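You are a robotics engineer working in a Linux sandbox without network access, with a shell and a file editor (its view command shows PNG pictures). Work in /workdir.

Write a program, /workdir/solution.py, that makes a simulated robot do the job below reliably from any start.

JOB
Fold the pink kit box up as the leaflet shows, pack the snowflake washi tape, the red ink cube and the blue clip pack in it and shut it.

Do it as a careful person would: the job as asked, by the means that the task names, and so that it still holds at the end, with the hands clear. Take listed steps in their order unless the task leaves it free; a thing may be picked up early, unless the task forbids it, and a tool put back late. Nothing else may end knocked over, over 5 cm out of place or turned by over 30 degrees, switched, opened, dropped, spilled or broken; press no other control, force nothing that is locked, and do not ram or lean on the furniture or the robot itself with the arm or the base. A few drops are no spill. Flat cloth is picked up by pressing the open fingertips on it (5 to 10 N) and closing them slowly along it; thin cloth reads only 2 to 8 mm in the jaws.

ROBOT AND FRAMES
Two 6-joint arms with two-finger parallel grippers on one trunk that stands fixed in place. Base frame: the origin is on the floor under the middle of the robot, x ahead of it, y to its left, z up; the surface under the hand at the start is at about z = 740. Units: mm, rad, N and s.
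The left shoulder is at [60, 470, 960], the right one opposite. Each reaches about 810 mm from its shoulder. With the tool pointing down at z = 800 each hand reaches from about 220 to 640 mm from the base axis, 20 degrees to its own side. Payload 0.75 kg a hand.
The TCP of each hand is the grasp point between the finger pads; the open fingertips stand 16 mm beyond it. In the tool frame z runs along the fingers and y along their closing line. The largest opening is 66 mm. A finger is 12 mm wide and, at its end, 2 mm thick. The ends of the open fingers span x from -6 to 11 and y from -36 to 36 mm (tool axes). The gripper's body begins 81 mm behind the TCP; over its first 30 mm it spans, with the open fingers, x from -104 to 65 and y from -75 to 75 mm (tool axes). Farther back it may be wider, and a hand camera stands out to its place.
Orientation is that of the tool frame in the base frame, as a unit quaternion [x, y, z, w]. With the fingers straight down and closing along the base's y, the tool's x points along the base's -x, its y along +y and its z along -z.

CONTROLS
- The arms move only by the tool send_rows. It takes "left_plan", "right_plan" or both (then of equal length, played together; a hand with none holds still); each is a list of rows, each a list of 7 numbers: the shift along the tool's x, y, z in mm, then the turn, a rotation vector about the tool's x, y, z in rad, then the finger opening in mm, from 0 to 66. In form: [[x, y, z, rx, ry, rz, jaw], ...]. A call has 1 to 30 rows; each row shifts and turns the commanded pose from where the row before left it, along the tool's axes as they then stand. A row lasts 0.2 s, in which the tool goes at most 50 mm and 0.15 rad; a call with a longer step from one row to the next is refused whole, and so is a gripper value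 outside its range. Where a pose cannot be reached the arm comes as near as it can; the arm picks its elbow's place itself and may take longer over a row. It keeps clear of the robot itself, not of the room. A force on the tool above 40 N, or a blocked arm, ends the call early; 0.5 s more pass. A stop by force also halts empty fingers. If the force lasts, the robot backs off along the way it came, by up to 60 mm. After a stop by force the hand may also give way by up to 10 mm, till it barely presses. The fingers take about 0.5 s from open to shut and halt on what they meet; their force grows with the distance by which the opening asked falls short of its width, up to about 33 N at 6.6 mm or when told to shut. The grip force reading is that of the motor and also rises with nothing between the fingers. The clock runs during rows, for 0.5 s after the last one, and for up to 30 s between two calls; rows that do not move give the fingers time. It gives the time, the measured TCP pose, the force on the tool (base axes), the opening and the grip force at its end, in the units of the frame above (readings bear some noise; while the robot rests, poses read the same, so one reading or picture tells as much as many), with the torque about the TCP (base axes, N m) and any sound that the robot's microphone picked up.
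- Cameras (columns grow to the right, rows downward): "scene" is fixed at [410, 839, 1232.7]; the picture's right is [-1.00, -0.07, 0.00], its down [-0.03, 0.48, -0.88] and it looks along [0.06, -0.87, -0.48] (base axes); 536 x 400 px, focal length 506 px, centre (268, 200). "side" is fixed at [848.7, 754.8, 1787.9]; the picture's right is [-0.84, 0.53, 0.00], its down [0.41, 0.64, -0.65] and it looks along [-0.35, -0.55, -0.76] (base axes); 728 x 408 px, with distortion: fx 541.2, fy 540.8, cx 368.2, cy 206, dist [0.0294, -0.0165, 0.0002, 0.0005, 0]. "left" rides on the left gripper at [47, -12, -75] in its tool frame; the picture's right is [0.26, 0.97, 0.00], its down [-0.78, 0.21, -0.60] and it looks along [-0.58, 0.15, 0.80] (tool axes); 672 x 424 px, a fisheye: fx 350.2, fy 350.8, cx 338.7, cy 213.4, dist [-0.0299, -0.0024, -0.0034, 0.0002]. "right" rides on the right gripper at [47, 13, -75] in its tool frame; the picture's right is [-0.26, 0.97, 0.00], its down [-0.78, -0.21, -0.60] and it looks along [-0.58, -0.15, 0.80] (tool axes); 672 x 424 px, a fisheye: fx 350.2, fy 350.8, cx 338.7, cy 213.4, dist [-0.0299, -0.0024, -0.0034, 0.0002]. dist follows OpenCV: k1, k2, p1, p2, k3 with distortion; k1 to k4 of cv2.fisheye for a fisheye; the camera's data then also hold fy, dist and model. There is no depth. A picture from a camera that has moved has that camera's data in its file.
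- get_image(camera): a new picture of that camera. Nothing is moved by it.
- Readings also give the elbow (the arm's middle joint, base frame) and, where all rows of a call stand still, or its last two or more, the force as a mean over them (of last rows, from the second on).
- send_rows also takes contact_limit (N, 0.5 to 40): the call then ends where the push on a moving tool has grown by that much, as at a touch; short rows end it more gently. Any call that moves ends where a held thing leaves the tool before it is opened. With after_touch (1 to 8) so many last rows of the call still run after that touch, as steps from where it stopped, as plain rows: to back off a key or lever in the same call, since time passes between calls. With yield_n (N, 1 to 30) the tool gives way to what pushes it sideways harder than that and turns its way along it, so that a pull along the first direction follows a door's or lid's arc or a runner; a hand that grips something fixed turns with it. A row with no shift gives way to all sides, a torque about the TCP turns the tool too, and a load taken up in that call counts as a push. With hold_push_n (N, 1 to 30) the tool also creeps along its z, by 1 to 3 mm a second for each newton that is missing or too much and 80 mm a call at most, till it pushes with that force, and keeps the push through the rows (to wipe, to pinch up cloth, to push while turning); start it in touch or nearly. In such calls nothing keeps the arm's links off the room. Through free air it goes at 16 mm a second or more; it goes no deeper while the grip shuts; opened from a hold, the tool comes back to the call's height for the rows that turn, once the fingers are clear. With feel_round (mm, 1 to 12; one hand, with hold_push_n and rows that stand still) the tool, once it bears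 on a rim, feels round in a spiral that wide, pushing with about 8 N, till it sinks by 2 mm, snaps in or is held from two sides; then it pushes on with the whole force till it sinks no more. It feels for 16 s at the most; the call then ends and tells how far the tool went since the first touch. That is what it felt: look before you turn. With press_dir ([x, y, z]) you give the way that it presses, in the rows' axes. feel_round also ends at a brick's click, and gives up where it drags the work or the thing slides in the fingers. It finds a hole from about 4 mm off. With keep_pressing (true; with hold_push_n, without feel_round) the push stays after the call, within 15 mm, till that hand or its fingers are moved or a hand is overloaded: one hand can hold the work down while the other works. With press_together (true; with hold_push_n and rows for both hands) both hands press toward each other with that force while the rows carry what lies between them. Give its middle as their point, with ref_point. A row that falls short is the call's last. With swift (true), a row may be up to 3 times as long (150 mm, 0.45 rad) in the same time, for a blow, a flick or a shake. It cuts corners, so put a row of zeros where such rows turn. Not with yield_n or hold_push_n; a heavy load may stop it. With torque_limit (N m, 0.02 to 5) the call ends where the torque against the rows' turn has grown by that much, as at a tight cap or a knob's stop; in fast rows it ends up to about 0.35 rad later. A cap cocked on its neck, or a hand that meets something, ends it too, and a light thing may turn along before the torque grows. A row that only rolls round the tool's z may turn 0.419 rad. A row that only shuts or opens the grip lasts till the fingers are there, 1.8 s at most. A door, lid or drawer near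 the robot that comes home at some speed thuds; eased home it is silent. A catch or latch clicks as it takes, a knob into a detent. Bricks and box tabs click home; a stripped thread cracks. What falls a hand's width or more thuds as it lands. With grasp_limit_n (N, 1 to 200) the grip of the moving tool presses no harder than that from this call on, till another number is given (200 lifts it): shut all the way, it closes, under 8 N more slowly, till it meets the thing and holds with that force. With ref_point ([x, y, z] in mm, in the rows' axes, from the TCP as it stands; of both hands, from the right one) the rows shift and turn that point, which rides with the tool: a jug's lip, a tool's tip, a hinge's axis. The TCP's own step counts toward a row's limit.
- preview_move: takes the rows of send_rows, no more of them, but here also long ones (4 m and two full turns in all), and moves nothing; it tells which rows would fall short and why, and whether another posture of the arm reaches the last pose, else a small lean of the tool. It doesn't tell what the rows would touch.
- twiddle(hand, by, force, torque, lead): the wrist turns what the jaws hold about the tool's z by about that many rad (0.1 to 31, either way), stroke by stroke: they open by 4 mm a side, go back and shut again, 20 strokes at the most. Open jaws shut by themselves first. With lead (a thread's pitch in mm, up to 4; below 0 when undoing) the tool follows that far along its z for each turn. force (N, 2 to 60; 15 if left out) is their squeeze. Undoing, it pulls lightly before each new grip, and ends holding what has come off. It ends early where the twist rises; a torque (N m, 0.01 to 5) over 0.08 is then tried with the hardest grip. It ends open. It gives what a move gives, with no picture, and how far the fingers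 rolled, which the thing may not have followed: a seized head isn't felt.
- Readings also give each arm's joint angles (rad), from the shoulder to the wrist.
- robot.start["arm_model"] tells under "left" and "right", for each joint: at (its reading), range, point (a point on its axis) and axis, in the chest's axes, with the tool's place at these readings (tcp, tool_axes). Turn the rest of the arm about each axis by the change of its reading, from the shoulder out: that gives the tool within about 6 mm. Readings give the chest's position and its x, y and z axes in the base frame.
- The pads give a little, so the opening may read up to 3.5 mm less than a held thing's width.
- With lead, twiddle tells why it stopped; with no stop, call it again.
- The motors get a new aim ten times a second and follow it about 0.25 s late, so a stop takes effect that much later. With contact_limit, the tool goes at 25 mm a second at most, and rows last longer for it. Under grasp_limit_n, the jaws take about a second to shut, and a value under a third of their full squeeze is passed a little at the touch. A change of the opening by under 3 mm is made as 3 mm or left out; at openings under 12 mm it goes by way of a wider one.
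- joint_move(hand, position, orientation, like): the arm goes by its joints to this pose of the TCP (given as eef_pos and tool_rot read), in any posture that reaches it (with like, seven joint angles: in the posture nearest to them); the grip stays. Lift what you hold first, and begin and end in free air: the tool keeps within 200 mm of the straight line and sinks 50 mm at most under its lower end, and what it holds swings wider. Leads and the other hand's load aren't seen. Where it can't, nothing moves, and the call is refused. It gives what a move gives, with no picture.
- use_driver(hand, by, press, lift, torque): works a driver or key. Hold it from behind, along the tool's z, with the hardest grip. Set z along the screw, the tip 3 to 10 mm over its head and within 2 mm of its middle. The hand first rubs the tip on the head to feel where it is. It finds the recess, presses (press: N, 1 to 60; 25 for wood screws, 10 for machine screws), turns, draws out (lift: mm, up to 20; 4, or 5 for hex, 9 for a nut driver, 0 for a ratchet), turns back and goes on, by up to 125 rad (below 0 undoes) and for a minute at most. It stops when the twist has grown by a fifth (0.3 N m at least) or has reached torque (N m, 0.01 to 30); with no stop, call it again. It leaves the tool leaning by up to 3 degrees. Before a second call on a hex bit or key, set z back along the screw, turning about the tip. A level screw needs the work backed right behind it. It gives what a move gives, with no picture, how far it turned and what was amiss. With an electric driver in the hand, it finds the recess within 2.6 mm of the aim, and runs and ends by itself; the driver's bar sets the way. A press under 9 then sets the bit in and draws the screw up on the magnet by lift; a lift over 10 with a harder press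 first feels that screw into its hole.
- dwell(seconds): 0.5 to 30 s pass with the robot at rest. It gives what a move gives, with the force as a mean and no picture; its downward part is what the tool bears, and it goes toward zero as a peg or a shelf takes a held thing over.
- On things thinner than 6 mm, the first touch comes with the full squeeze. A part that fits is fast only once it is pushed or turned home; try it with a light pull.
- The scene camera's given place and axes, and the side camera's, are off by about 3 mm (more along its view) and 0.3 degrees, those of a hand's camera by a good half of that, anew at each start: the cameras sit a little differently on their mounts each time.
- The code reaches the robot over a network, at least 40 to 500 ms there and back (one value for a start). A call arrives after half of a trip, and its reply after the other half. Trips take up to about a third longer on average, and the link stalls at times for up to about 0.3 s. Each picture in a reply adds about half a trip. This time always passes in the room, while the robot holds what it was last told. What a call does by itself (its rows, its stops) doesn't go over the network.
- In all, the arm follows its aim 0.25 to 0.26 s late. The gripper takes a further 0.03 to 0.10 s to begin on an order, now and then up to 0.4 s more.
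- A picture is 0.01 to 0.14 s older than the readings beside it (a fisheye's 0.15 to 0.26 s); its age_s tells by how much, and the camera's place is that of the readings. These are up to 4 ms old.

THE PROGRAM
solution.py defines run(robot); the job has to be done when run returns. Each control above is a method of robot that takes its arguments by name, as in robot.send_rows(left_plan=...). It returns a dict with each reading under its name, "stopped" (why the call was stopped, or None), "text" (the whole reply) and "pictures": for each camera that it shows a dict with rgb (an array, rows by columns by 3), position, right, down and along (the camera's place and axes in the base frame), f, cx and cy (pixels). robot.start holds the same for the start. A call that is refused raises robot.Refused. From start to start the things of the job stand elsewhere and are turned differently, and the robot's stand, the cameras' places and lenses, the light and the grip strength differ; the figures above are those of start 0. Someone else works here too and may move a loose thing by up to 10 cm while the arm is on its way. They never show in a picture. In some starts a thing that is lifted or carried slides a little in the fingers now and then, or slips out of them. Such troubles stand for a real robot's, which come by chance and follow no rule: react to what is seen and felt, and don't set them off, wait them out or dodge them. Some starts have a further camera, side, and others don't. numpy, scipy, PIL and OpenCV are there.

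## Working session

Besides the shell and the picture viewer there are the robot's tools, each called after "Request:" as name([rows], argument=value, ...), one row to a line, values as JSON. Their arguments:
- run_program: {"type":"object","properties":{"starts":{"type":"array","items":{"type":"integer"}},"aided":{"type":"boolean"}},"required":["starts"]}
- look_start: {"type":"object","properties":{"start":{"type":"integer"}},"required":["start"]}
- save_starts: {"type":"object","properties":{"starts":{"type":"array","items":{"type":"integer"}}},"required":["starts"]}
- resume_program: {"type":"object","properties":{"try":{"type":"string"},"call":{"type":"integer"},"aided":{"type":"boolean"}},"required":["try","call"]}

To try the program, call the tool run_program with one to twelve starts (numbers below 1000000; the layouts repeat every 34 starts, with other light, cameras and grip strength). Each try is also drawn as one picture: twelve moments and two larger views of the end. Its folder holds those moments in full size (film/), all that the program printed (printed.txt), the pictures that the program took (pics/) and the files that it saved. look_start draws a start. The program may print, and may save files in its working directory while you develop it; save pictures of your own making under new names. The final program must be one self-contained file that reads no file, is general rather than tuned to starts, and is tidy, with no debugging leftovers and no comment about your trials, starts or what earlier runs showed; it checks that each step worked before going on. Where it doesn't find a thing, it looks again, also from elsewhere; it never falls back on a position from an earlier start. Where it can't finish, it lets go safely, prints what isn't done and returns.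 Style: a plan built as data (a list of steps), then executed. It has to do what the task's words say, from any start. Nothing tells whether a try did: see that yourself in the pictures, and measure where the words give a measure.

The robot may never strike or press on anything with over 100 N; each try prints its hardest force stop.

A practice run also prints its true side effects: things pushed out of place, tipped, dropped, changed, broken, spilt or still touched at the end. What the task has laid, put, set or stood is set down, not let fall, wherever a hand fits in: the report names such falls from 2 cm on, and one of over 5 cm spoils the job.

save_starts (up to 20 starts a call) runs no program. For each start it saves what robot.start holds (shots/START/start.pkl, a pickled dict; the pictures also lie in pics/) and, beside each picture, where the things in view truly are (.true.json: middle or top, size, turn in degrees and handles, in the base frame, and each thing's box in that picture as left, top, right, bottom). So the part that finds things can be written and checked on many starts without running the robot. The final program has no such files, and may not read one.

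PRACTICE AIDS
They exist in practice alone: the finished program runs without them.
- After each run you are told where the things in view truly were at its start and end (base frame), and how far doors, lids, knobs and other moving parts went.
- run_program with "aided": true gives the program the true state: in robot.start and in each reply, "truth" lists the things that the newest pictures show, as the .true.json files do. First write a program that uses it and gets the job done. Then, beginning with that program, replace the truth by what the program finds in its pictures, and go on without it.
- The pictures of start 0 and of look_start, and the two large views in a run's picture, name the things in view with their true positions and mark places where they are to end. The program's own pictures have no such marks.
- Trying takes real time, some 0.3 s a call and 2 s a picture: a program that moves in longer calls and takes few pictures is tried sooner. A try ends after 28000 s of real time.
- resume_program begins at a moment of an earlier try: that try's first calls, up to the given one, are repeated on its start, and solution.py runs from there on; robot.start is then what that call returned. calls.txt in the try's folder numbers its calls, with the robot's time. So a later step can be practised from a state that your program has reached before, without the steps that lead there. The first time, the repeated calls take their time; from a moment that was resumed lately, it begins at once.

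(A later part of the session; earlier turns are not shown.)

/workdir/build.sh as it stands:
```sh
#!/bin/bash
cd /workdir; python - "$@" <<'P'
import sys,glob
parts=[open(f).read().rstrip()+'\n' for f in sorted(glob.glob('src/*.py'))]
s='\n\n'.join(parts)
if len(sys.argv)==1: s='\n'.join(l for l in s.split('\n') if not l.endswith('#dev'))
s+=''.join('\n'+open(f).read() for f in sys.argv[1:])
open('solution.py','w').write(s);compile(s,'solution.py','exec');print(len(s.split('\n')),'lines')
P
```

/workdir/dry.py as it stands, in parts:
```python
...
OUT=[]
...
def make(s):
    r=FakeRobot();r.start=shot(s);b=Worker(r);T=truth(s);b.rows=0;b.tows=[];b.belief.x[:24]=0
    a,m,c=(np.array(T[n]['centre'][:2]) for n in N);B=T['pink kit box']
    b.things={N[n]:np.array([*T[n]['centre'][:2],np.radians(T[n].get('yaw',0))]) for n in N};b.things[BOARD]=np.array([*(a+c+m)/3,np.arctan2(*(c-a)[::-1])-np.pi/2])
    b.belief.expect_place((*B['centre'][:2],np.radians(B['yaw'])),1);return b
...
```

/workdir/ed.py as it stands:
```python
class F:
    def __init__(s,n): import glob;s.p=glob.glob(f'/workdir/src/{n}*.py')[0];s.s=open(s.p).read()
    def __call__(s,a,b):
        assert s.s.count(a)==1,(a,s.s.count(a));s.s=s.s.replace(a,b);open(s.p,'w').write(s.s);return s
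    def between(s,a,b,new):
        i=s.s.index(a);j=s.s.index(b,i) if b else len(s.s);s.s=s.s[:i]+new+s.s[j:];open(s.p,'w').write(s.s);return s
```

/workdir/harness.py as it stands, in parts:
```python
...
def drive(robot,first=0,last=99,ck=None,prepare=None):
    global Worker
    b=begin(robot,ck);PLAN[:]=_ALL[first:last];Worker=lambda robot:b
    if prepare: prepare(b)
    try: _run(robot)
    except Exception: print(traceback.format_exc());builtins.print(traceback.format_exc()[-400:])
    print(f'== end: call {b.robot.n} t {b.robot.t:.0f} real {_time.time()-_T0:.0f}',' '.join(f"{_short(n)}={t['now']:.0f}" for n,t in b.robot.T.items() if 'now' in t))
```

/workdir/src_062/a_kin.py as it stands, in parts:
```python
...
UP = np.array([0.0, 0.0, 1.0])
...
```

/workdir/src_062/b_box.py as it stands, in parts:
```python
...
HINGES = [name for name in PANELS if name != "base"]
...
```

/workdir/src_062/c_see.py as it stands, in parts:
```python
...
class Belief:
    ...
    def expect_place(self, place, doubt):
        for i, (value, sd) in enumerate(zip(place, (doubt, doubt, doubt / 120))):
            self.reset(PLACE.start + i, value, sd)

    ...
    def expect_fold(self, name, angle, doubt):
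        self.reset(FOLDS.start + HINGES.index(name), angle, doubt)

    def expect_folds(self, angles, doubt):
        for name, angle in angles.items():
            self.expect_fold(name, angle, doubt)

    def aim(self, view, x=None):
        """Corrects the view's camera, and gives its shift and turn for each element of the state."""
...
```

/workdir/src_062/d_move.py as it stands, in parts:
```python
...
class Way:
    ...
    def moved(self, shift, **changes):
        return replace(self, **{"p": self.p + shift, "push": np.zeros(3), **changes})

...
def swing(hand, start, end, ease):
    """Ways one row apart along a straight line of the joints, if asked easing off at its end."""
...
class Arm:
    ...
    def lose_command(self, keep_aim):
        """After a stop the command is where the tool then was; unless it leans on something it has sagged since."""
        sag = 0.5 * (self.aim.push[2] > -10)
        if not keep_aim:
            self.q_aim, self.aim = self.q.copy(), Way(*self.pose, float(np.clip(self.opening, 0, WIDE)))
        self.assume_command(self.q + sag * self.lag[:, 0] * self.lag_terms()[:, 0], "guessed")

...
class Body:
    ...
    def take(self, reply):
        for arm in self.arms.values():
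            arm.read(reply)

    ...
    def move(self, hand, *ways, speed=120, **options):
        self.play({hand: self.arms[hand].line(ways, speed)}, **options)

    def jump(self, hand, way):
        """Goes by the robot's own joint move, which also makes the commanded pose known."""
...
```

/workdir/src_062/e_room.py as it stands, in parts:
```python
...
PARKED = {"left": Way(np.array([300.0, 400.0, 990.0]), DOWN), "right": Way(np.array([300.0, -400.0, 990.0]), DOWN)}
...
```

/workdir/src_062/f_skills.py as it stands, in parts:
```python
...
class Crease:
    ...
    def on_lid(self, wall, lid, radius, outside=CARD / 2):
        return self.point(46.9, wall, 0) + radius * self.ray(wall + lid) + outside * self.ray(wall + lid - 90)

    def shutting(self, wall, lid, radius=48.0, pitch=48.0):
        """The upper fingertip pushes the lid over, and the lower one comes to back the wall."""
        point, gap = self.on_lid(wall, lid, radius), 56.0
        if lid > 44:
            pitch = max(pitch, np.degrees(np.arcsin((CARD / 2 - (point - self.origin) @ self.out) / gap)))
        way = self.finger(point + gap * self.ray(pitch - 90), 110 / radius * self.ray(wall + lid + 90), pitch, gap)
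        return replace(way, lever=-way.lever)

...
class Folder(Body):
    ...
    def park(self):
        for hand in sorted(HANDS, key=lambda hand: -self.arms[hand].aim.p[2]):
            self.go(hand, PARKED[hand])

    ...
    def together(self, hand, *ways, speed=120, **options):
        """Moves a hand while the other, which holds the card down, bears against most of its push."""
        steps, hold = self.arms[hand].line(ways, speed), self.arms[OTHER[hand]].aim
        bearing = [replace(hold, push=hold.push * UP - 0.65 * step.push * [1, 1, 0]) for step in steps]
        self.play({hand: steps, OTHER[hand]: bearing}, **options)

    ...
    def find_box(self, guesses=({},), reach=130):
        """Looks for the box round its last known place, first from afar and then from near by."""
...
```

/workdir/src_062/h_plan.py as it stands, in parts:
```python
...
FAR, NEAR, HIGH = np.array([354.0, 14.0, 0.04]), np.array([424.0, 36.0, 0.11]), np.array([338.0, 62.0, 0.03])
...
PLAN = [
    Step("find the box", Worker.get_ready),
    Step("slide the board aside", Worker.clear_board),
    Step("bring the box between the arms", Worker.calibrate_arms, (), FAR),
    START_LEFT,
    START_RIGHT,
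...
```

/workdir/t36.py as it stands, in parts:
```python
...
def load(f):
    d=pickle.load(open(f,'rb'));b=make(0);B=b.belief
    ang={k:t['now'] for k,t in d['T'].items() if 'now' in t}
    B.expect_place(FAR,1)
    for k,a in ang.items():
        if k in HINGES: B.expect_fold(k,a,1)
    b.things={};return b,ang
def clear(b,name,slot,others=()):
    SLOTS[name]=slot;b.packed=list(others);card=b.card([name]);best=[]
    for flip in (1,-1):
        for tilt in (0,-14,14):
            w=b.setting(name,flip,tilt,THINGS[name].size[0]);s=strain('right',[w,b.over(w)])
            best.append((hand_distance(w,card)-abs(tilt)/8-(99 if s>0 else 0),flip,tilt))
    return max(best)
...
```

```bash
cd /workdir && python - <<'P'
from ed import F
f=F('f_')
f('''    def shutting(self, wall, lid, radius=48.0, pitch=48.0):
        """The upper fingertip pushes the lid over, and the lower one comes to back the wall."""
        point, gap = self.on_lid(wall, lid, radius), 56.0
''','''    def shutting(self, wall, lid, radius=48.0, pitch=48.0, gap=56.0):
        """The upper fingertip pushes the lid over, and the lower one comes to back the wall."""
        point = self.on_lid(wall, lid, radius)
''')
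f('''        """From behind the leaning lid till the back wall stands and the lid is folded to an angle."""
        first = [np.interp(wall + lid, (52, 75), values) for values in ((118, 42), (12, 30))]
        keys = np.array([(wall - 9, lid, *first), (80, max(lid, 10) + 6, 42, 33), (91, 44, 42, 36), (91, last, 48, 48)])
''','''        """From behind the leaning lid till the back wall stands and the lid is folded to an angle. The lower the
        lid leans, the farther out on it the fingers start, and the nearer together."""
        first = [np.interp(wall + lid, (28, 44, 52, 75), values)
                 for values in ((118, 118, 118, 42), (28, 14, 12, 30), (0, 0, 56, 56))]
        keys = np.array([(wall - 9, lid, *first), (80, max(lid, 10) + 6, 42, 33, 56),
                         (91, 44, 42, 36, 56), (91, last, 48, 48, 56)])
''')
f('''        ready = lambda c: ways(c)[0].moved(-50 * ways(c)[0].R[:, 2] + 30 * UP)
''','''        ready = lambda c: ways(c)[0].moved(-50 * ways(c)[0].R[:, 2] + 30 * UP, jaw=56)
''')
f('''        self.move(hand, swing[0].moved(0), free=True)
        for first, end''','''        self.move(hand, self.arms[hand].aim.moved(0, jaw=swing[0].jaw), swing[0].moved(0), free=True)
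        for first, end''')
P
./build.sh; cat off.py | head -30
cat > t39.py <<'P'
"room for the lid steps from low back walls"
import sys;sys.argv=sys.argv[:1]+['x']
import os;os.environ['LIM']='99'
from dry import *
import dry
d=pickle.load(open('runs/063_start137/ck_24.pkl','rb'))
ang={k:t['now'] for k,t in d['T'].items() if 'now' in t and k in HINGES}
for st,name in ((24,'shut'),(18,'wing'),(20,'flap')):
  for wall,lid in ((33,28),(26,28),(22,26),(16,26),(12,24),(8,24),(4,22),(0,20)):
    o=[]
    for off_ in ((0,0,0),(12,8,0.05),(-12,-8,-0.05),(12,-8,-0.05),(-12,8,0.05)):
        b=make(0);B=b.belief;B.expect_place(HIGH+off_,1);b.things={}
        for k,a in {**ang,'back wall':wall,'lid':lid}.items(): B.expect_fold(k,a,1)
        b.park();OUT.clear();s=PLAN[st]
        try: s.skill(b,*s.arguments);r=''
        except Trouble as t: r='!'+str(t)[:12]
        o.append(' '.join(x.split()[1] if x.startswith('plan') else x[:22] for x in OUT)+r)
    dry._print(name,wall,lid,' | '.join(o),flush=True)
P
python t39.py
```

```text
2094 lines
"offline helpers"
import glob,pickle,json,sys,time
for f in sorted(glob.glob('/workdir/'+__import__('os').environ.get('SRC','src')+'/*.py')): exec(compile(open(f).read(),f,'exec'))
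from PIL import Image
np.set_printoptions(precision=2,suppress=True,linewidth=200)
FLAT={n:0. for n in HINGES}
def draw(v,frames,span=4):
    im=v.rgb.copy();i,p,_,_=visible_edges(frames,v.eye)
    for u in v.project(p):
        if abs(u).max()<2000: cv2.circle(im,tuple((u*8).astype(int)),7,(0,0,255),-1,cv2.LINE_AA,3)
    i,p,m,g,n=v.card_edges(frames,span)
    for u,mm in zip(v.project(p),m): cv2.circle(im,tuple((u*8).astype(int)),8,(0,200,0) if abs(mm)<1.5 else (255,120,0),-1,cv2.LINE_AA,3)
    return im
def sheet(ims,n=2,f='v/a.png',scale=1):
    h=max(i.shape[0] for i in ims);w=max(i.shape[1] for i in ims)
    ims=[np.pad(i,((0,h-i.shape[0]),(0,w-i.shape[1]),(0,0))) for i in ims];ims+=[ims[0]*0]*(-len(ims)%n)
    im=np.vstack([np.hstack(ims[i:i+n]) for i in range(0,len(ims),n)])
    Image.fromarray(cv2.resize(im,None,fx=scale,fy=scale,interpolation=cv2.INTER_AREA)).save(f)
def shot(s): return pickle.load(open(f'/workdir/shots/{s}/start.pkl','rb'))
def mounts_of(st):
    M={}
    for h in HANDS:
        v=View(h,st['pictures'][h]);R=Rotation.from_quat(st[h+'_tool_rot']).as_matrix();p=np.array(st[h+'_eef_pos'])+R@TIPS
        M[h]=(R.T@(v.eye-p),R.T@v.axes)
    return M
def truth(s):
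    T={}
    for f in glob.glob(f'/workdir/shots/{s}/pics/*.true.json')+glob.glob(f'/workdir/shots/{s}/*.true.json'):
        d=json.load(open(f))
        for t in (d if isinstance(d,list) else d.get('things',d)): T[t['name']]=t
shut 33 28 11 | 11 | 11 | 11 | 11
shut 26 28 4 | 4 | 4 | 4 | 4
shut 22 26 8 | 8 | 8 | 8 | 8
shut 16 26 12 | 12 | 12 | 12 | 12
shut 12 24 9 | 9 | 9 | 9 | 9
shut 8 24 5 | 5 | 5 | 5 | 5
shut 4 22 -2 | -2 | -2 | -2 | -2
shut 0 20 -17!there is no  | -17!there is no  | -17!there is no  | -17!there is no  | -17!there is no 
wing 33 28 26 | 26 | 26 | 26 | 26
wing 26 28 26 | 26 | 26 | 26 | 26
wing 22 26 26 | 26 | 26 | 26 | 26
wing 16 26 26 | 26 | 26 | 26 | 26
wing 12 24 26 | 26 | 26 | 26 | 25
wing 8 24 26 | 26 | 26 | 26 | 16
wing 4 22 24 | 23 | 24 | 26 | 14
wing 0 20 7 | 7 | 7 | 7 | 4
flap 33 28 30 | 30 | 30 | 30 | 30
flap 26 28 30 | 30 | 30 | 30 | 30
flap 22 26 30 | 30 | 30 | 30 | 30
flap 16 26 30 | 30 | 30 | 30 | 30
flap 12 24 30 | 30 | 30 | 30 | 30
flap 8 24 30 | 30 | 30 | 30 | 30
flap 4 22 30 | 30 | 30 | 30 | 30
flap 0 20 30 | 30 | 30 | 30 | 30
```

```bash
cd /workdir && cat > x11.py <<'P'
def _prep(b):
    b.take(b.robot.dwell(seconds=0.5))
    for h,a in b.arms.items():
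        a.lose_command(keep_aim=False)
    for h in ('right','left'): b.jump(h,PARKED[h])
    b.belief.expect_place(np.array([337,60,0.03]),8)
    b.belief.expect_folds({'back wall':18,'lid':26,'lid flap':59,'left lid wing':92,'right lid wing':92},5)
    b.find_box()
def run(robot):
    drive(robot,24,99,'/workdir/runs/063_start137/ck_24.pkl',_prep)
P
./build.sh harness.py x11.py
```

```text
2205 lines
```

Request:
resume_program(try="062_start137", call=610, aided=true)

```text
start 137: the program ran to its end; ended at 1414 s after 57 calls; force stops 0; side effects: none; picture: runs/065_start137/film.png
truly, at the start (base frame, mm): pink kit box middle [335.0, 33.0, 741.0], turned -111.0 degrees; snowflake washi tape middle [296.0, -212.0, 757.0], turned 57.0 degrees; pink kit box inside top [337.0, 32.0, 743.0], turned -111.0 degrees; red ink cube middle [353.0, -267.0, 757.0], turned -135.0 degrees; blue clip pack middle [390.0, -336.0, 757.0], turned -149.0 degrees; pink kit box right side middle [300.0, -61.0, 741.0], turned to -0.0 degrees (shut 90.0, open 0.0); pink kit box right front ear middle [213.0, -28.0, 741.0], turned to -0.0 degrees (shut 90.0, open 0.0); pink kit box front wall middle [251.0, 65.0, 741.0], turned to -0.0 degrees (shut 90.0, open 0.0); goods board middle [347.0, -272.0, 744.0], turned -143.0 degrees; pink kit box wall top middle [226.0, 75.0, 741.0], turned to -0.0 degrees (shut 90.0, open 0.0); pink kit box inner wall middle [201.0, 84.0, 741.0], turned to 0.0 degrees (shut 90.0, open 0.0); pink kit box right back ear middle [383.0, -93.0, 741.0], turned to 0.0 degrees (shut 90.0, open 0.0); pink kit box back wall middle [420.0, 0.0, 741.0], turned to -0.0 degrees (shut 90.0, open 0.0); pink kit box left side middle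 [371.0, 126.0, 741.0], turned to -0.0 degrees (shut 90.0, open 0.0); pink kit box left front ear middle [285.0, 159.0, 741.0], turned to -0.0 degrees (shut 90.0, open 0.0); pink kit box left back ear middle [455.0, 94.0, 741.0], turned to 0.0 degrees (shut 90.0, open 0.0)
truly, at the end (base frame, mm): pink kit box middle [338.0, 53.0, 741.0], turned 1.0 degrees; snowflake washi tape middle [320.0, 84.0, 752.0], turned 58.0 degrees; pink kit box inside top [338.0, 55.0, 743.0], turned 1.0 degrees; red ink cube middle [317.0, 26.0, 752.0], turned 179.0 degrees; blue clip pack middle [376.0, 50.0, 752.0], turned -179.0 degrees; goods board middle [342.0, -265.0, 744.0], turned -143.0 degrees; pink kit box back wall middle [337.0, 121.0, 765.0], turned to 87.3 degrees (shut 90.0, open 0.0); pink kit box left back ear middle [287.0, 116.0, 765.0], turned to 89.4 degrees (shut 90.0, open 0.0); pink kit box right back ear middle [388.0, 118.0, 765.0], turned to 89.4 degrees (shut 90.0, open 0.0); pink kit box lid middle [338.0, 60.0, 789.0], turned to 92.0 degrees (shut 90.0, open 0.0); pink kit box left lid wing middle [267.0, 56.0, 772.0], turned to 92.7 degrees (shut 90.0, open 0.0); pink kit box left side middle [262.0, 52.0, 765.0], turned to 89.3 degrees (shut 90.0, open 0.0); pink kit box right lid wing middle [410.0, 59.0, 772.0], turned to 91.4 degrees (shut 90.0, open 0.0); pink kit box right side middle [415.0, 54.0, 765.0], turned to 89.3 degrees (shut 90.0, open 0.0)
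truly, parts that move: pink kit box right side turns from 90 (shut) to 0 (open) degrees: -0 at the start, -0 to 89.4 on the way, 89.3 at the end; pink kit box right front ear turns from 90 (shut) to 0 (open) degrees: -0 at the start, -0 to -0 on the way, -0 at the end; pink kit box front wall turns from 90 (shut) to 0 (open) degrees: -0 at the start, -0 to 90.6 on the way, 89.4 at the end; pink kit box wall top turns from 90 (shut) to 0 (open) degrees: -0 at the start, -0 to 90.5 on the way, 90.5 at the end; pink kit box inner wall turns from 90 (shut) to 0 (open) degrees: 0 at the start, 0 to 91.5 on the way, 88.6 at the end; pink kit box right back ear turns from 90 (shut) to 0 (open) degrees: 0 at the start, 0 to 90 on the way, 89.4 at the end; pink kit box back wall turns from 90 (shut) to 0 (open) degrees: -0 at the start, -0 to 90.5 on the way, 87.3 at the end; pink kit box left side turns from 90 (shut) to 0 (open) degrees: -0 at the start, -0 to 89.4 on the way, 89.3 at the end
The box is folded, packed and shut.
```

```bash
cd /workdir && cut -c1-170 runs/065_start137/log.txt | head -60
```

```text
   look 576 scene ok 159/153 s0 [-3.   4.2 -0.5] 
   look 576 side ok 347/391 s0 [-2.5  3.9 -0.5] 
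   look 578 left ok 332/346 s4 [ 0.1 -1.1 -0.3] 
== 24 shut the lid: call 578 t 1321 real 319
   plan 13 left ('back wall', 1, 0)
   look 580 left ok 45/58 s1 [-0.2 -3.4 -0.8] 
584 press_dow:1131 r 338,60,2 rs=89 rfe=90 fw=91 wt=90 iw=89 rbe=85 bw=16 ls=89 lfe=90 lbe=85 rlw=92 llw=93 lid=26 flap=58 |@-0,-44,51 e -0,1,0 F -2,-4,18 o20.3
   look 585 left ok 44/53 s0 [ 0.1 -3.9 -0.9] 
587 swing_lid:1642 l 338,60,2 rbe=88 bw=74 lbe=88 lid=47 |@-1,74,65 e -1,-2,2 F -2,3,2 o56.3
588 swing_lid:1642 l 338,60,2 rbe=90 bw=90 lbe=90 lid=49 |@-0,54,55 e -0,0,-1 F -2,3,4 o56.3
589 swing_lid:1642 l 338,60,2 lid=59 |@0,49,56 e 0,2,-2 F -0,2,-0 o56.3
592 tuck_flap:1672 l 337,56,1 fw=89 lid=62 |@0,45,55 e 0,-1,0 F -0,2,0 o56.3
594 tuck_flap:1676 r 338,55,1 flap=112 |@-0,-50,72 e -0,-1,-0 F -1,-5,3 o0.0
595 tuck_flap:1679 l 338,55,1 lid=65 flap=116 |@0,42,55 e 0,-3,3 F -2,5,3 o56.3
596 tuck_flap:1679 l 338,55,1 lid=70 |@-0,41,51 e -0,-3,2 F -1,6,7 o56.7
597 tuck_flap:1679 l 338,54,1 lid=74 flap=111 |@0,41,49 e 0,-3,3 F -1,3,4 o56.7
598 tuck_flap:1681 l 338,54,1 bw=88 lid=78 flap=96 |@0,42,48 e 0,-2,2 F -1,2,4 o56.3
599 tuck_flap:1682 r 338,54,1  |@1,-88,94 e 1,-1,-3 F 2,2,-2 o0.0
600 tuck_flap:1683 l 338,54,1 bw=87 lid=86 flap=91 |@1,42,43 e 1,-1,1 F -1,2,3 o56.3
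601 lower_lid:1693 l 338,54,1 lid=91 flap=88 |@0,42,39 e 0,-1,0 F -1,2,3 o56.3
602 shut_lid:1702 r 338,54,1  |@-0,-32,61 e -0,-0,-0 F -1,-2,0 o19.6
603 shut_lid:1703 r 338,54,1 lid=92 |@1,-31,56 e 1,1,0 F -2,-1,2 o19.6
   look 611 right ok 231/250 s4 [0.5 0.4 0. ] flap=66/88
611 -> done 338,53,1 flap=88
== 25 push the box out of the board's way: call 611 t 1388 real 433
611 -> done 338,53,1 
== 26 slide the board back: call 611 t 1388 real 433
   spot 614 right board ok 0.73 [ -2.    0.2 180.2] [348, -338, 744]
620 drag:1211 r 338,53,1  |@1,-391,11 e 0,0,1 F 0,-10,20 o0.0
621 drag:1213 r 338,53,1  |@-3,-316,11 e -1,3,1 F -1,-10,21 o0.0
622 drag:1215 r 338,53,1  |@-4,-316,11 e -1,3,1 F 0,3,20 o0.0
   spot 625 right board ok 0.81 [ -4.    1.  180.2] [342, -265, 744]
625 -> done 338,53,1 
The box is folded, packed and shut.
== end: call 626 t 1414 real 459 rs=89 rfe=90 fw=89 wt=90 iw=89 rbe=89 bw=87 ls=89 lfe=90 lbe=89 rlw=91 llw=93 lid=92 flap=88
```

```bash
cd /workdir && ./build.sh && rm -rf src_066 && cp -r src src_066 && awk 'length>120' solution.py | wc -l && grep -n "truth\|#dev\|open(" solution.py | head
```

```text
2094 lines
0
```

Request:
run_program(starts=[146,147,148,149,150,151,152,153,154,155,156,157])

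```text
start 146: the program ran to its end; ended at 1332 s after 626 calls; force stops 0; side effects: none; picture: runs/066_start146/film.png
truly, at the start (base frame, mm): pink kit box middle [389.0, 211.0, 741.0], turned -100.0 degrees; snowflake washi tape middle [359.0, -75.0, 757.0], turned 36.0 degrees; pink kit box inside top [390.0, 211.0, 743.0], turned -100.0 degrees; red ink cube middle [393.0, -147.0, 757.0], turned -156.0 degrees; blue clip pack middle [403.0, -225.0, 757.0], turned -170.0 degrees; pink kit box right front ear middle [280.0, 129.0, 741.0], turned to -0.0 degrees (shut 90.0, open 0.0); pink kit box right side middle [371.0, 112.0, 741.0], turned to -0.0 degrees (shut 90.0, open 0.0); pink kit box front wall middle [300.0, 227.0, 741.0], turned to -0.0 degrees (shut 90.0, open 0.0); pink kit box wall top middle [273.0, 231.0, 741.0], turned to -0.0 degrees (shut 90.0, open 0.0); pink kit box inner wall middle [247.0, 236.0, 741.0], turned to 0.0 degrees (shut 90.0, open 0.0); pink kit box right back ear middle [459.0, 97.0, 741.0], turned to 0.0 degrees (shut 90.0, open 0.0); pink kit box back wall middle [477.0, 195.0, 741.0], turned to -0.0 degrees (shut 90.0, open 0.0); goods board middle [385.0, -149.0, 744.0], turned -164.0 degrees; pink kit box left front ear middle [315.0, 326.0, 741.0], turned to -0.0 degrees (shut 90.0, open 0.0); pink kit box left side middle [406.0, 310.0, 741.0], turned to -0.0 degrees (shut 90.0, open 0.0); pink kit box right lid wing middle [548.0, 92.0, 741.0], turned to 0.0 degrees (shut 90.0, open 0.0)
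truly, at the end (base frame, mm): pink kit box middle [336.0, 79.0, 741.0], turned 1.0 degrees; snowflake washi tape middle [314.0, 106.0, 752.0], turned 40.0 degrees; pink kit box inside top [336.0, 80.0, 743.0], turned 1.0 degrees; red ink cube middle [314.0, 52.0, 752.0], turned -179.0 degrees; pink kit box back wall middle [335.0, 146.0, 765.0], turned to 87.3 degrees (shut 90.0, open 0.0); pink kit box left back ear middle [284.0, 141.0, 765.0], turned to 89.4 degrees (shut 90.0, open 0.0); pink kit box right back ear middle [385.0, 143.0, 765.0], turned to 89.4 degrees (shut 90.0, open 0.0); goods board middle [382.0, -147.0, 744.0], turned -159.0 degrees; pink kit box lid middle [336.0, 86.0, 788.0], turned to 93.1 degrees (shut 90.0, open 0.0); pink kit box left lid wing middle [264.0, 82.0, 770.0], turned to 90.6 degrees (shut 90.0, open 0.0); pink kit box left side middle [259.0, 77.0, 765.0], turned to 89.5 degrees (shut 90.0, open 0.0); pink kit box right lid wing middle [407.0, 85.0, 770.0], turned to 91.3 degrees (shut 90.0, open 0.0); pink kit box right side middle [413.0, 80.0, 765.0], turned to 89.5 degrees (shut 90.0, open 0.0); pink kit box wall top middle [337.0, 15.0, 788.0], turned to 91.3 degrees (shut 90.0, open 0.0)
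truly, parts that move: pink kit box right front ear turns from 90 (shut) to 0 (open) degrees: -0 at the start, -7 to 145.7 on the way, 89.6 at the end; pink kit box right side turns from 90 (shut) to 0 (open) degrees: -0 at the start, -0.1 to 137.9 on the way, 89.5 at the end; pink kit box front wall turns from 90 (shut) to 0 (open) degrees: -0 at the start, -3.5 to 91.2 on the way, 89.4 at the end; pink kit box wall top turns from 90 (shut) to 0 (open) degrees: -0 at the start, -1 to 97.5 on the way, 91.3 at the end; pink kit box inner wall turns from 90 (shut) to 0 (open) degrees: 0 at the start, -0.6 to 110.9 on the way, 87.8 at the end; pink kit box right back ear turns from 90 (shut) to 0 (open) degrees: 0 at the start, -7 to 145.5 on the way, 89.4 at the end; pink kit box back wall turns from 90 (shut) to 0 (open) degrees: -0 at the start, -6.3 to 90.6 on the way, 87.3 at the end; pink kit box left front ear turns from 90 (shut) to 0 (open) degrees: -0 at the start, -18.4 to 146.3 on the way, 89.6 at the end
The box is folded, packed and shut.

start 147: the program ran to its end; ended at 1229 s after 557 calls; force stops 0; side effects: none; picture: runs/066_start147/film.png
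truly, at the start (base frame, mm): pink kit box middle [384.0, 164.0, 741.0], turned -56.0 degrees; snowflake washi tape middle [371.0, -228.0, 757.0], turned -163.0 degrees; pink kit box inside top [386.0, 165.0, 743.0], turned -56.0 degrees; red ink cube middle [362.0, -150.0, 757.0], turned 5.0 degrees; blue clip pack middle [378.0, -73.0, 757.0], turned -9.0 degrees; goods board middle [370.0, -150.0, 744.0], turned -3.0 degrees; pink kit box front wall middle [309.0, 114.0, 741.0], turned to -0.0 degrees (shut 90.0, open 0.0); pink kit box wall top middle [287.0, 99.0, 741.0], turned to -0.0 degrees (shut 90.0, open 0.0); pink kit box inner wall middle [265.0, 84.0, 741.0], turned to 0.0 degrees (shut 90.0, open 0.0); pink kit box right front ear middle [363.0, 29.0, 741.0], turned to -0.0 degrees (shut 90.0, open 0.0); pink kit box right side middle [440.0, 80.0, 741.0], turned to -0.0 degrees (shut 90.0, open 0.0); pink kit box left front ear middle [252.0, 196.0, 741.0], turned to -0.0 degrees (shut 90.0, open 0.0); pink kit box left side middle [328.0, 247.0, 741.0], turned to -0.0 degrees (shut 90.0, open 0.0); pink kit box back wall middle [459.0, 214.0, 741.0], turned to -0.0 degrees (shut 90.0, open 0.0); pink kit box right back ear middle [514.0, 130.0, 741.0], turned to 0.0 degrees (shut 90.0, open 0.0); pink kit box left back ear middle [403.0, 297.0, 741.0], turned to 0.0 degrees (shut 90.0, open 0.0)
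truly, at the end (base frame, mm): pink kit box middle [335.0, 54.0, 741.0], turned 2.0 degrees; snowflake washi tape middle [315.0, 84.0, 752.0], turned -163.0 degrees; pink kit box inside top [335.0, 56.0, 743.0], turned 2.0 degrees; red ink cube middle [309.0, 34.0, 752.0], turned 0.0 degrees; blue clip pack middle [365.0, 52.0, 752.0], turned 1.0 degrees; goods board middle [363.0, -150.0, 744.0], turned -4.0 degrees; pink kit box back wall middle [333.0, 122.0, 765.0], turned to 87.3 degrees (shut 90.0, open 0.0); pink kit box left back ear middle [283.0, 117.0, 765.0], turned to 89.4 degrees (shut 90.0, open 0.0); pink kit box right back ear middle [383.0, 119.0, 765.0], turned to 89.4 degrees (shut 90.0, open 0.0); pink kit box lid middle [335.0, 62.0, 788.0], turned to 93.0 degrees (shut 90.0, open 0.0); pink kit box left lid wing middle [263.0, 57.0, 771.0], turned to 90.6 degrees (shut 90.0, open 0.0); pink kit box left side middle [258.0, 52.0, 765.0], turned to 89.2 degrees (shut 90.0, open 0.0); pink kit box right lid wing middle [407.0, 61.0, 771.0], turned to 90.5 degrees (shut 90.0, open 0.0); pink kit box right side middle [412.0, 57.0, 765.0], turned to 89.2 degrees (shut 90.0, open 0.0); pink kit box wall top middle [337.0, -9.0, 789.0], turned to 89.3 degrees (shut 90.0, open 0.0)
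truly, parts that move: pink kit box front wall turns from 90 (shut) to 0 (open) degrees: -0 at the start, -3 to 91.1 on the way, 89.4 at the end; pink kit box wall top turns from 90 (shut) to 0 (open) degrees: -0 at the start, -1 to 90.8 on the way, 89.3 at the end; pink kit box inner wall turns from 90 (shut) to 0 (open) degrees: 0 at the start, -0.6 to 115 on the way, 89.9 at the end; pink kit box right front ear turns from 90 (shut) to 0 (open) degrees: -0 at the start, -6.4 to 146 on the way, 89.6 at the end; pink kit box right side turns from 90 (shut) to 0 (open) degrees: -0 at the start, -0 to 137.6 on the way, 89.2 at the end; pink kit box left front ear turns from 90 (shut) to 0 (open) degrees: -0 at the start, -19.8 to 146 on the way, 89.6 at the end; pink kit box left side turns from 90 (shut) to 0 (open) degrees: -0 at the start, -0 to 143.2 on the way, 89.2 at the end; pink kit box back wall turns from 90 (shut) to 0 (open) degrees: -0 at the start, -5 to 90.6 on the way, 87.3 at the end
The box is folded, packed and shut.

start 148: the program ran to its end; ended at 1453 s after 606 calls; force stops 0; side effects: none; picture: runs/066_start148/film.png
truly, at the start (base frame, mm): pink kit box middle [406.0, 151.0, 741.0], turned -40.0 degrees; snowflake washi tape middle [481.0, -84.0, 757.0], turned -29.0 degrees; pink kit box inside top [407.0, 152.0, 743.0], turned -40.0 degrees; red ink cube middle [430.0, -144.0, 757.0], turned 139.0 degrees; blue clip pack middle [363.0, -186.0, 757.0], turned 125.0 degrees; pink kit box left front ear middle [270.0, 144.0, 741.0], turned to -0.0 degrees (shut 90.0, open 0.0); pink kit box left side middle [329.0, 215.0, 741.0], turned to -0.0 degrees (shut 90.0, open 0.0); pink kit box front wall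 middle [348.0, 81.0, 741.0], turned to -0.0 degrees (shut 90.0, open 0.0); pink kit box wall top middle [331.0, 61.0, 741.0], turned to -0.0 degrees (shut 90.0, open 0.0); pink kit box inner wall middle [314.0, 40.0, 741.0], turned to 0.0 degrees (shut 90.0, open 0.0); pink kit box left back ear middle [386.0, 284.0, 741.0], turned to 0.0 degrees (shut 90.0, open 0.0); pink kit box back wall middle [463.0, 220.0, 741.0], turned to -0.0 degrees (shut 90.0, open 0.0); pink kit box right front ear middle [423.0, 16.0, 741.0], turned to -0.0 degrees (shut 90.0, open 0.0); pink kit box right side middle [483.0, 87.0, 741.0], turned to -0.0 degrees (shut 90.0, open 0.0); pink kit box right back ear middle [540.0, 156.0, 741.0], turned to 0.0 degrees (shut 90.0, open 0.0); pink kit box left lid wing middle [451.0, 345.0, 741.0], turned to 0.0 degrees (shut 90.0, open 0.0)
truly, at the end (base frame, mm): pink kit box middle [330.0, 80.0, 741.0], turned 2.0 degrees; snowflake washi tape middle [309.0, 105.0, 752.0], turned -19.0 degrees; pink kit box inside top [330.0, 82.0, 743.0], turned 2.0 degrees; red ink cube middle [309.0, 59.0, 752.0], turned -179.0 degrees; blue clip pack middle [363.0, 75.0, 752.0], turned -179.0 degrees; pink kit box back wall middle [328.0, 148.0, 765.0], turned to 87.3 degrees (shut 90.0, open 0.0); pink kit box left back ear middle [278.0, 142.0, 765.0], turned to 89.4 degrees (shut 90.0, open 0.0); pink kit box right back ear middle [378.0, 145.0, 765.0], turned to 89.4 degrees (shut 90.0, open 0.0); goods board middle [418.0, -154.0, 744.0], turned 139.0 degrees; pink kit box lid middle [330.0, 87.0, 788.0], turned to 93.4 degrees (shut 90.0, open 0.0); pink kit box left lid wing middle [258.0, 82.0, 770.0], turned to 90.6 degrees (shut 90.0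, open 0.0); pink kit box left side middle [253.0, 78.0, 765.0], turned to 89.4 degrees (shut 90.0, open 0.0); pink kit box right lid wing middle [401.0, 86.0, 770.0], turned to 91.1 degrees (shut 90.0, open 0.0); pink kit box right side middle [406.0, 82.0, 765.0], turned to 89.4 degrees (shut 90.0, open 0.0); pink kit box wall top middle [331.0, 16.0, 789.0], turned to 90.5 degrees (shut 90.0, open 0.0); pink kit box lid flap middle [331.0, 25.0, 768.0], turned to 86.2 degrees (shut 90.0, open 0.0)
truly, parts that move: pink kit box left front ear turns from 90 (shut) to 0 (open) degrees: -0 at the start, -20.4 to 146 on the way, 89.6 at the end; pink kit box left side turns from 90 (shut) to 0 (open) degrees: -0 at the start, -0 to 143.5 on the way, 89.4 at the end; pink kit box front wall turns from 90 (shut) to 0 (open) degrees: -0 at the start, -2.5 to 91 on the way, 89.4 at the end; pink kit box wall top turns from 90 (shut) to 0 (open) degrees: -0 at the start, -1.1 to 97.3 on the way, 90.5 at the end; pink kit box inner wall turns from 90 (shut) to 0 (open) degrees: 0 at the start, -0.8 to 108.6 on the way, 88.6 at the end; pink kit box left back ear turns from 90 (shut) to 0 (open) degrees: 0 at the start, -20.4 to 145.8 on the way, 89.4 at the end; pink kit box back wall turns from 90 (shut) to 0 (open) degrees: -0 at the start, -1.4 to 90.6 on the way, 87.3 at the end; pink kit box right front ear turns from 90 (shut) to 0 (open) degrees: -0 at the start, -5.8 to 146.2 on the way, 89.6 at the end
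While trying to pack the clip pack: the move was stopped: stopped in row 4 (right hand): the held thing left the tool; the commanded pose is now the measured one
The box is folded, packed and shut.

start 149: the program ran to its end; ended at 1365 s after 663 calls; force stops 0; side effects: none; picture: runs/066_start149/film.png
truly, at the start (base frame, mm): pink kit box middle [465.0, 305.0, 741.0], turned 142.0 degrees; snowflake washi tape middle [423.0, -176.0, 757.0], turned -167.0 degrees; pink kit box inside top [464.0, 304.0, 743.0], turned 142.0 degrees; red ink cube middle [420.0, -97.0, 757.0], turned 1.0 degrees; blue clip pack middle [441.0, -21.0, 757.0], turned -13.0 degrees; goods board middle [428.0, -97.0, 744.0], turned -7.0 degrees; pink kit box lid middle [357.0, 167.0, 741.0], turned to -0.0 degrees (shut 90.0, open 0.0); pink kit box lid flap middle [307.0, 104.0, 741.0], turned to 0.0 degrees (shut 90.0, open 0.0); pink kit box right lid wing middle [285.0, 220.0, 741.0], turned to 0.0 degrees (shut 90.0, open 0.0); pink kit box back wall middle [409.0, 234.0, 741.0], turned to -0.0 degrees (shut 90.0, open 0.0); pink kit box left lid wing middle [426.0, 110.0, 741.0], turned to 0.0 degrees (shut 90.0, open 0.0); pink kit box right back ear middle [331.0, 296.0, 741.0], turned to 0.0 degrees (shut 90.0, open 0.0); pink kit box left back ear middle [488.0, 173.0, 741.0], turned to 0.0 degrees (shut 90.0, open 0.0); pink kit box right side middle [386.0, 367.0, 741.0], turned to -0.0 degrees (shut 90.0, open 0.0); pink kit box left side middle [544.0, 243.0, 741.0], turned to -0.0 degrees (shut 90.0, open 0.0); pink kit box front wall middle [520.0, 376.0, 741.0], turned to -0.0 degrees (shut 90.0, open 0.0)
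truly, at the end (base frame, mm): pink kit box middle [346.0, 122.0, 741.0], turned 0.0 degrees; snowflake washi tape middle [322.0, 152.0, 752.0], turned -168.0 degrees; pink kit box inside top [346.0, 123.0, 743.0], turned 0.0 degrees; red ink cube middle [321.0, 103.0, 752.0], turned -1.0 degrees; blue clip pack middle [372.0, 121.0, 752.0], turned 1.0 degrees; pink kit box back wall middle [346.0, 189.0, 765.0], turned to 87.3 degrees (shut 90.0, open 0.0); pink kit box left back ear middle [296.0, 185.0, 765.0], turned to 89.4 degrees (shut 90.0, open 0.0); pink kit box right back ear middle [396.0, 185.0, 765.0], turned to 89.4 degrees (shut 90.0, open 0.0); pink kit box lid middle [346.0, 129.0, 788.0], turned to 93.3 degrees (shut 90.0, open 0.0); pink kit box left lid wing middle [275.0, 125.0, 770.0], turned to 91.1 degrees (shut 90.0, open 0.0); pink kit box left side middle [270.0, 121.0, 765.0], turned to 89.3 degrees (shut 90.0, open 0.0); pink kit box right lid wing middle [418.0, 126.0, 770.0], turned to 91.0 degrees (shut 90.0, open 0.0); pink kit box right side middle [423.0, 122.0, 765.0], turned to 89.3 degrees (shut 90.0, open 0.0); pink kit box wall top middle [347.0, 58.0, 789.0], turned to 87.1 degrees (shut 90.0, open 0.0); pink kit box lid flap middle [347.0, 66.0, 768.0], turned to 86.3 degrees (shut 90.0, open 0.0); pink kit box inner wall middle [347.0, 62.0, 766.0], turned to 92.0 degrees (shut 90.0, open 0.0)
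truly, parts that move: pink kit box lid turns from 90 (shut) to 0 (open) degrees: -0 at the start, -0.1 to 93.3 on the way, 93.3 at the end; pink kit box lid flap turns from 90 (shut) to 0 (open) degrees: 0 at the start, -21.6 to 122.7 on the way, 86.3 at the end; pink kit box right lid wing turns from 90 (shut) to 0 (open) degrees: 0 at the start, 0 to 155.7 on the way, 91 at the end; pink kit box back wall turns from 90 (shut) to 0 (open) degrees: -0 at the start, -3 to 90.6 on the way, 87.3 at the end; pink kit box left lid wing turns from 90 (shut) to 0 (open) degrees: 0 at the start, 0 to 156.2 on the way, 91.1 at the end; pink kit box right back ear turns from 90 (shut) to 0 (open) degrees: 0 at the start, -4.8 to 145.6 on the way, 89.4 at the end; pink kit box left back ear turns from 90 (shut) to 0 (open) degrees: 0 at the start, -17.1 to 145.6 on the way, 89.4 at the end; pink kit box right side turns from 90 (shut) to 0 (open) degrees: -0 at the start, -0 to 136.8 on the way, 89.3 at the end
The box is folded, packed and shut.

start 150: the program ran to its end; ended at 1305 s after 603 calls; force stops 0; side effects: none; picture: runs/066_start150/film.png
truly, at the start (base frame, mm): pink kit box middle [406.0, 180.0, 741.0], turned -28.0 degrees; snowflake washi tape middle [451.0, -68.0, 757.0], turned -65.0 degrees; pink kit box inside top [406.0, 181.0, 743.0], turned -28.0 degrees; red ink cube middle [374.0, -88.0, 757.0], turned 103.0 degrees; blue clip pack middle [296.0, -82.0, 757.0], turned 89.0 degrees; goods board middle [374.0, -80.0, 744.0], turned 95.0 degrees; pink kit box left front ear middle [274.0, 146.0, 741.0], turned to -0.0 degrees (shut 90.0, open 0.0); pink kit box left side middle [317.0, 227.0, 741.0], turned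 to -0.0 degrees (shut 90.0, open 0.0); pink kit box front wall middle [363.0, 100.0, 741.0], turned to -0.0 degrees (shut 90.0, open 0.0); pink kit box inner wall middle [338.0, 53.0, 741.0], turned to 0.0 degrees (shut 90.0, open 0.0); pink kit box wall top middle [350.0, 77.0, 741.0], turned to -0.0 degrees (shut 90.0, open 0.0); pink kit box left back ear middle [360.0, 306.0, 741.0], turned to 0.0 degrees (shut 90.0, open 0.0); pink kit box right front ear middle [450.0, 51.0, 741.0], turned to -0.0 degrees (shut 90.0, open 0.0); pink kit box back wall middle [448.0, 259.0, 741.0], turned to -0.0 degrees (shut 90.0, open 0.0); pink kit box right side middle [494.0, 132.0, 741.0], turned to -0.0 degrees (shut 90.0, open 0.0); pink kit box right back ear middle [536.0, 211.0, 741.0], turned to 0.0 degrees (shut 90.0, open 0.0)
truly, at the end (base frame, mm): pink kit box middle [340.0, 85.0, 741.0], turned 3.0 degrees; snowflake washi tape middle [315.0, 113.0, 752.0], turned -64.0 degrees; pink kit box inside top [340.0, 87.0, 743.0], turned 3.0 degrees; red ink cube middle [315.0, 64.0, 752.0], turned 91.0 degrees; blue clip pack middle [372.0, 82.0, 752.0], turned 2.0 degrees; pink kit box back wall middle [337.0, 153.0, 765.0], turned to 87.3 degrees (shut 90.0, open 0.0); pink kit box left back ear middle [287.0, 146.0, 765.0], turned to 89.4 degrees (shut 90.0, open 0.0); pink kit box right back ear middle [387.0, 151.0, 765.0], turned to 89.4 degrees (shut 90.0, open 0.0); pink kit box lid middle [340.0, 92.0, 788.0], turned to 93.2 degrees (shut 90.0, open 0.0); pink kit box left lid wing middle [268.0, 86.0, 770.0], turned to 91.0 degrees (shut 90.0, open 0.0); pink kit box left side middle [263.0, 81.0, 765.0], turned to 89.7 degrees (shut 90.0, open 0.0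); pink kit box right lid wing middle [411.0, 93.0, 770.0], turned to 91.2 degrees (shut 90.0, open 0.0); goods board middle [372.0, -92.0, 744.0], turned 96.0 degrees; pink kit box right side middle [416.0, 88.0, 765.0], turned to 89.7 degrees (shut 90.0, open 0.0); pink kit box wall top middle [343.0, 21.0, 788.0], turned to 93.6 degrees (shut 90.0, open 0.0); pink kit box lid flap middle [342.0, 30.0, 768.0], turned to 86.4 degrees (shut 90.0, open 0.0)
truly, parts that move: pink kit box left front ear turns from 90 (shut) to 0 (open) degrees: -0 at the start, -17 to 146.1 on the way, 89.6 at the end; pink kit box left side turns from 90 (shut) to 0 (open) degrees: -0 at the start, -0 to 142.2 on the way, 89.7 at the end; pink kit box front wall turns from 90 (shut) to 0 (open) degrees: -0 at the start, -2.3 to 91.1 on the way, 89.4 at the end; pink kit box inner wall turns from 90 (shut) to 0 (open) degrees: 0 at the start, -0.6 to 106.9 on the way, 85.6 at the end; pink kit box wall top turns from 90 (shut) to 0 (open) degrees: -0 at the start, -1 to 97.5 on the way, 93.6 at the end; pink kit box left back ear turns from 90 (shut) to 0 (open) degrees: 0 at the start, -17 to 145.9 on the way, 89.4 at the end; pink kit box right front ear turns from 90 (shut) to 0 (open) degrees: -0 at the start, -8.4 to 145.4 on the way, 89.6 at the end; pink kit box back wall turns from 90 (shut) to 0 (open) degrees: -0 at the start, -4.2 to 90.6 on the way, 87.3 at the end
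The box is folded, packed and shut.

start 151: the program ran to its end; ended at 1390 s after 570 calls; force stops 0; side effects: none; picture: runs/066_start151/film.png
truly, at the start (base frame, mm): pink kit box middle [510.0, 272.0, 741.0], turned -18.0 degrees; snowflake washi tape middle [485.0, -106.0, 757.0], turned -44.0 degrees; pink kit box inside top [511.0, 274.0, 743.0], turned -18.0 degrees; red ink cube middle [420.0, -151.0, 757.0], turned 124.0 degrees; blue clip pack middle [345.0, -174.0, 757.0], turned 110.0 degrees; pink kit box left front ear middle [387.0, 216.0, 741.0], turned to -0.0 degrees (shut 90.0, open 0.0); goods board middle [417.0, -144.0, 744.0], turned 116.0 degrees; pink kit box inner wall middle [466.0, 136.0, 741.0], turned to 0.0 degrees (shut 90.0, open 0.0); pink kit box wall top middle [474.0, 161.0, 741.0], turned to -0.0 degrees (shut 90.0, open 0.0); pink kit box front wall middle [482.0, 187.0, 741.0], turned to -0.0 degrees (shut 90.0, open 0.0); pink kit box left side middle [415.0, 304.0, 741.0], turned to -0.0 degrees (shut 90.0, open 0.0); pink kit box left back ear middle [443.0, 389.0, 741.0], turned to 0.0 degrees (shut 90.0, open 0.0); pink kit box right front ear middle [577.0, 153.0, 741.0], turned to -0.0 degrees (shut 90.0, open 0.0); pink kit box back wall middle [539.0, 358.0, 741.0], turned to -0.0 degrees (shut 90.0, open 0.0); pink kit box right side middle [606.0, 241.0, 741.0], turned to -0.0 degrees (shut 90.0, open 0.0); pink kit box left lid wing middle [481.0, 470.0, 741.0], turned to 0.0 degrees (shut 90.0, open 0.0)
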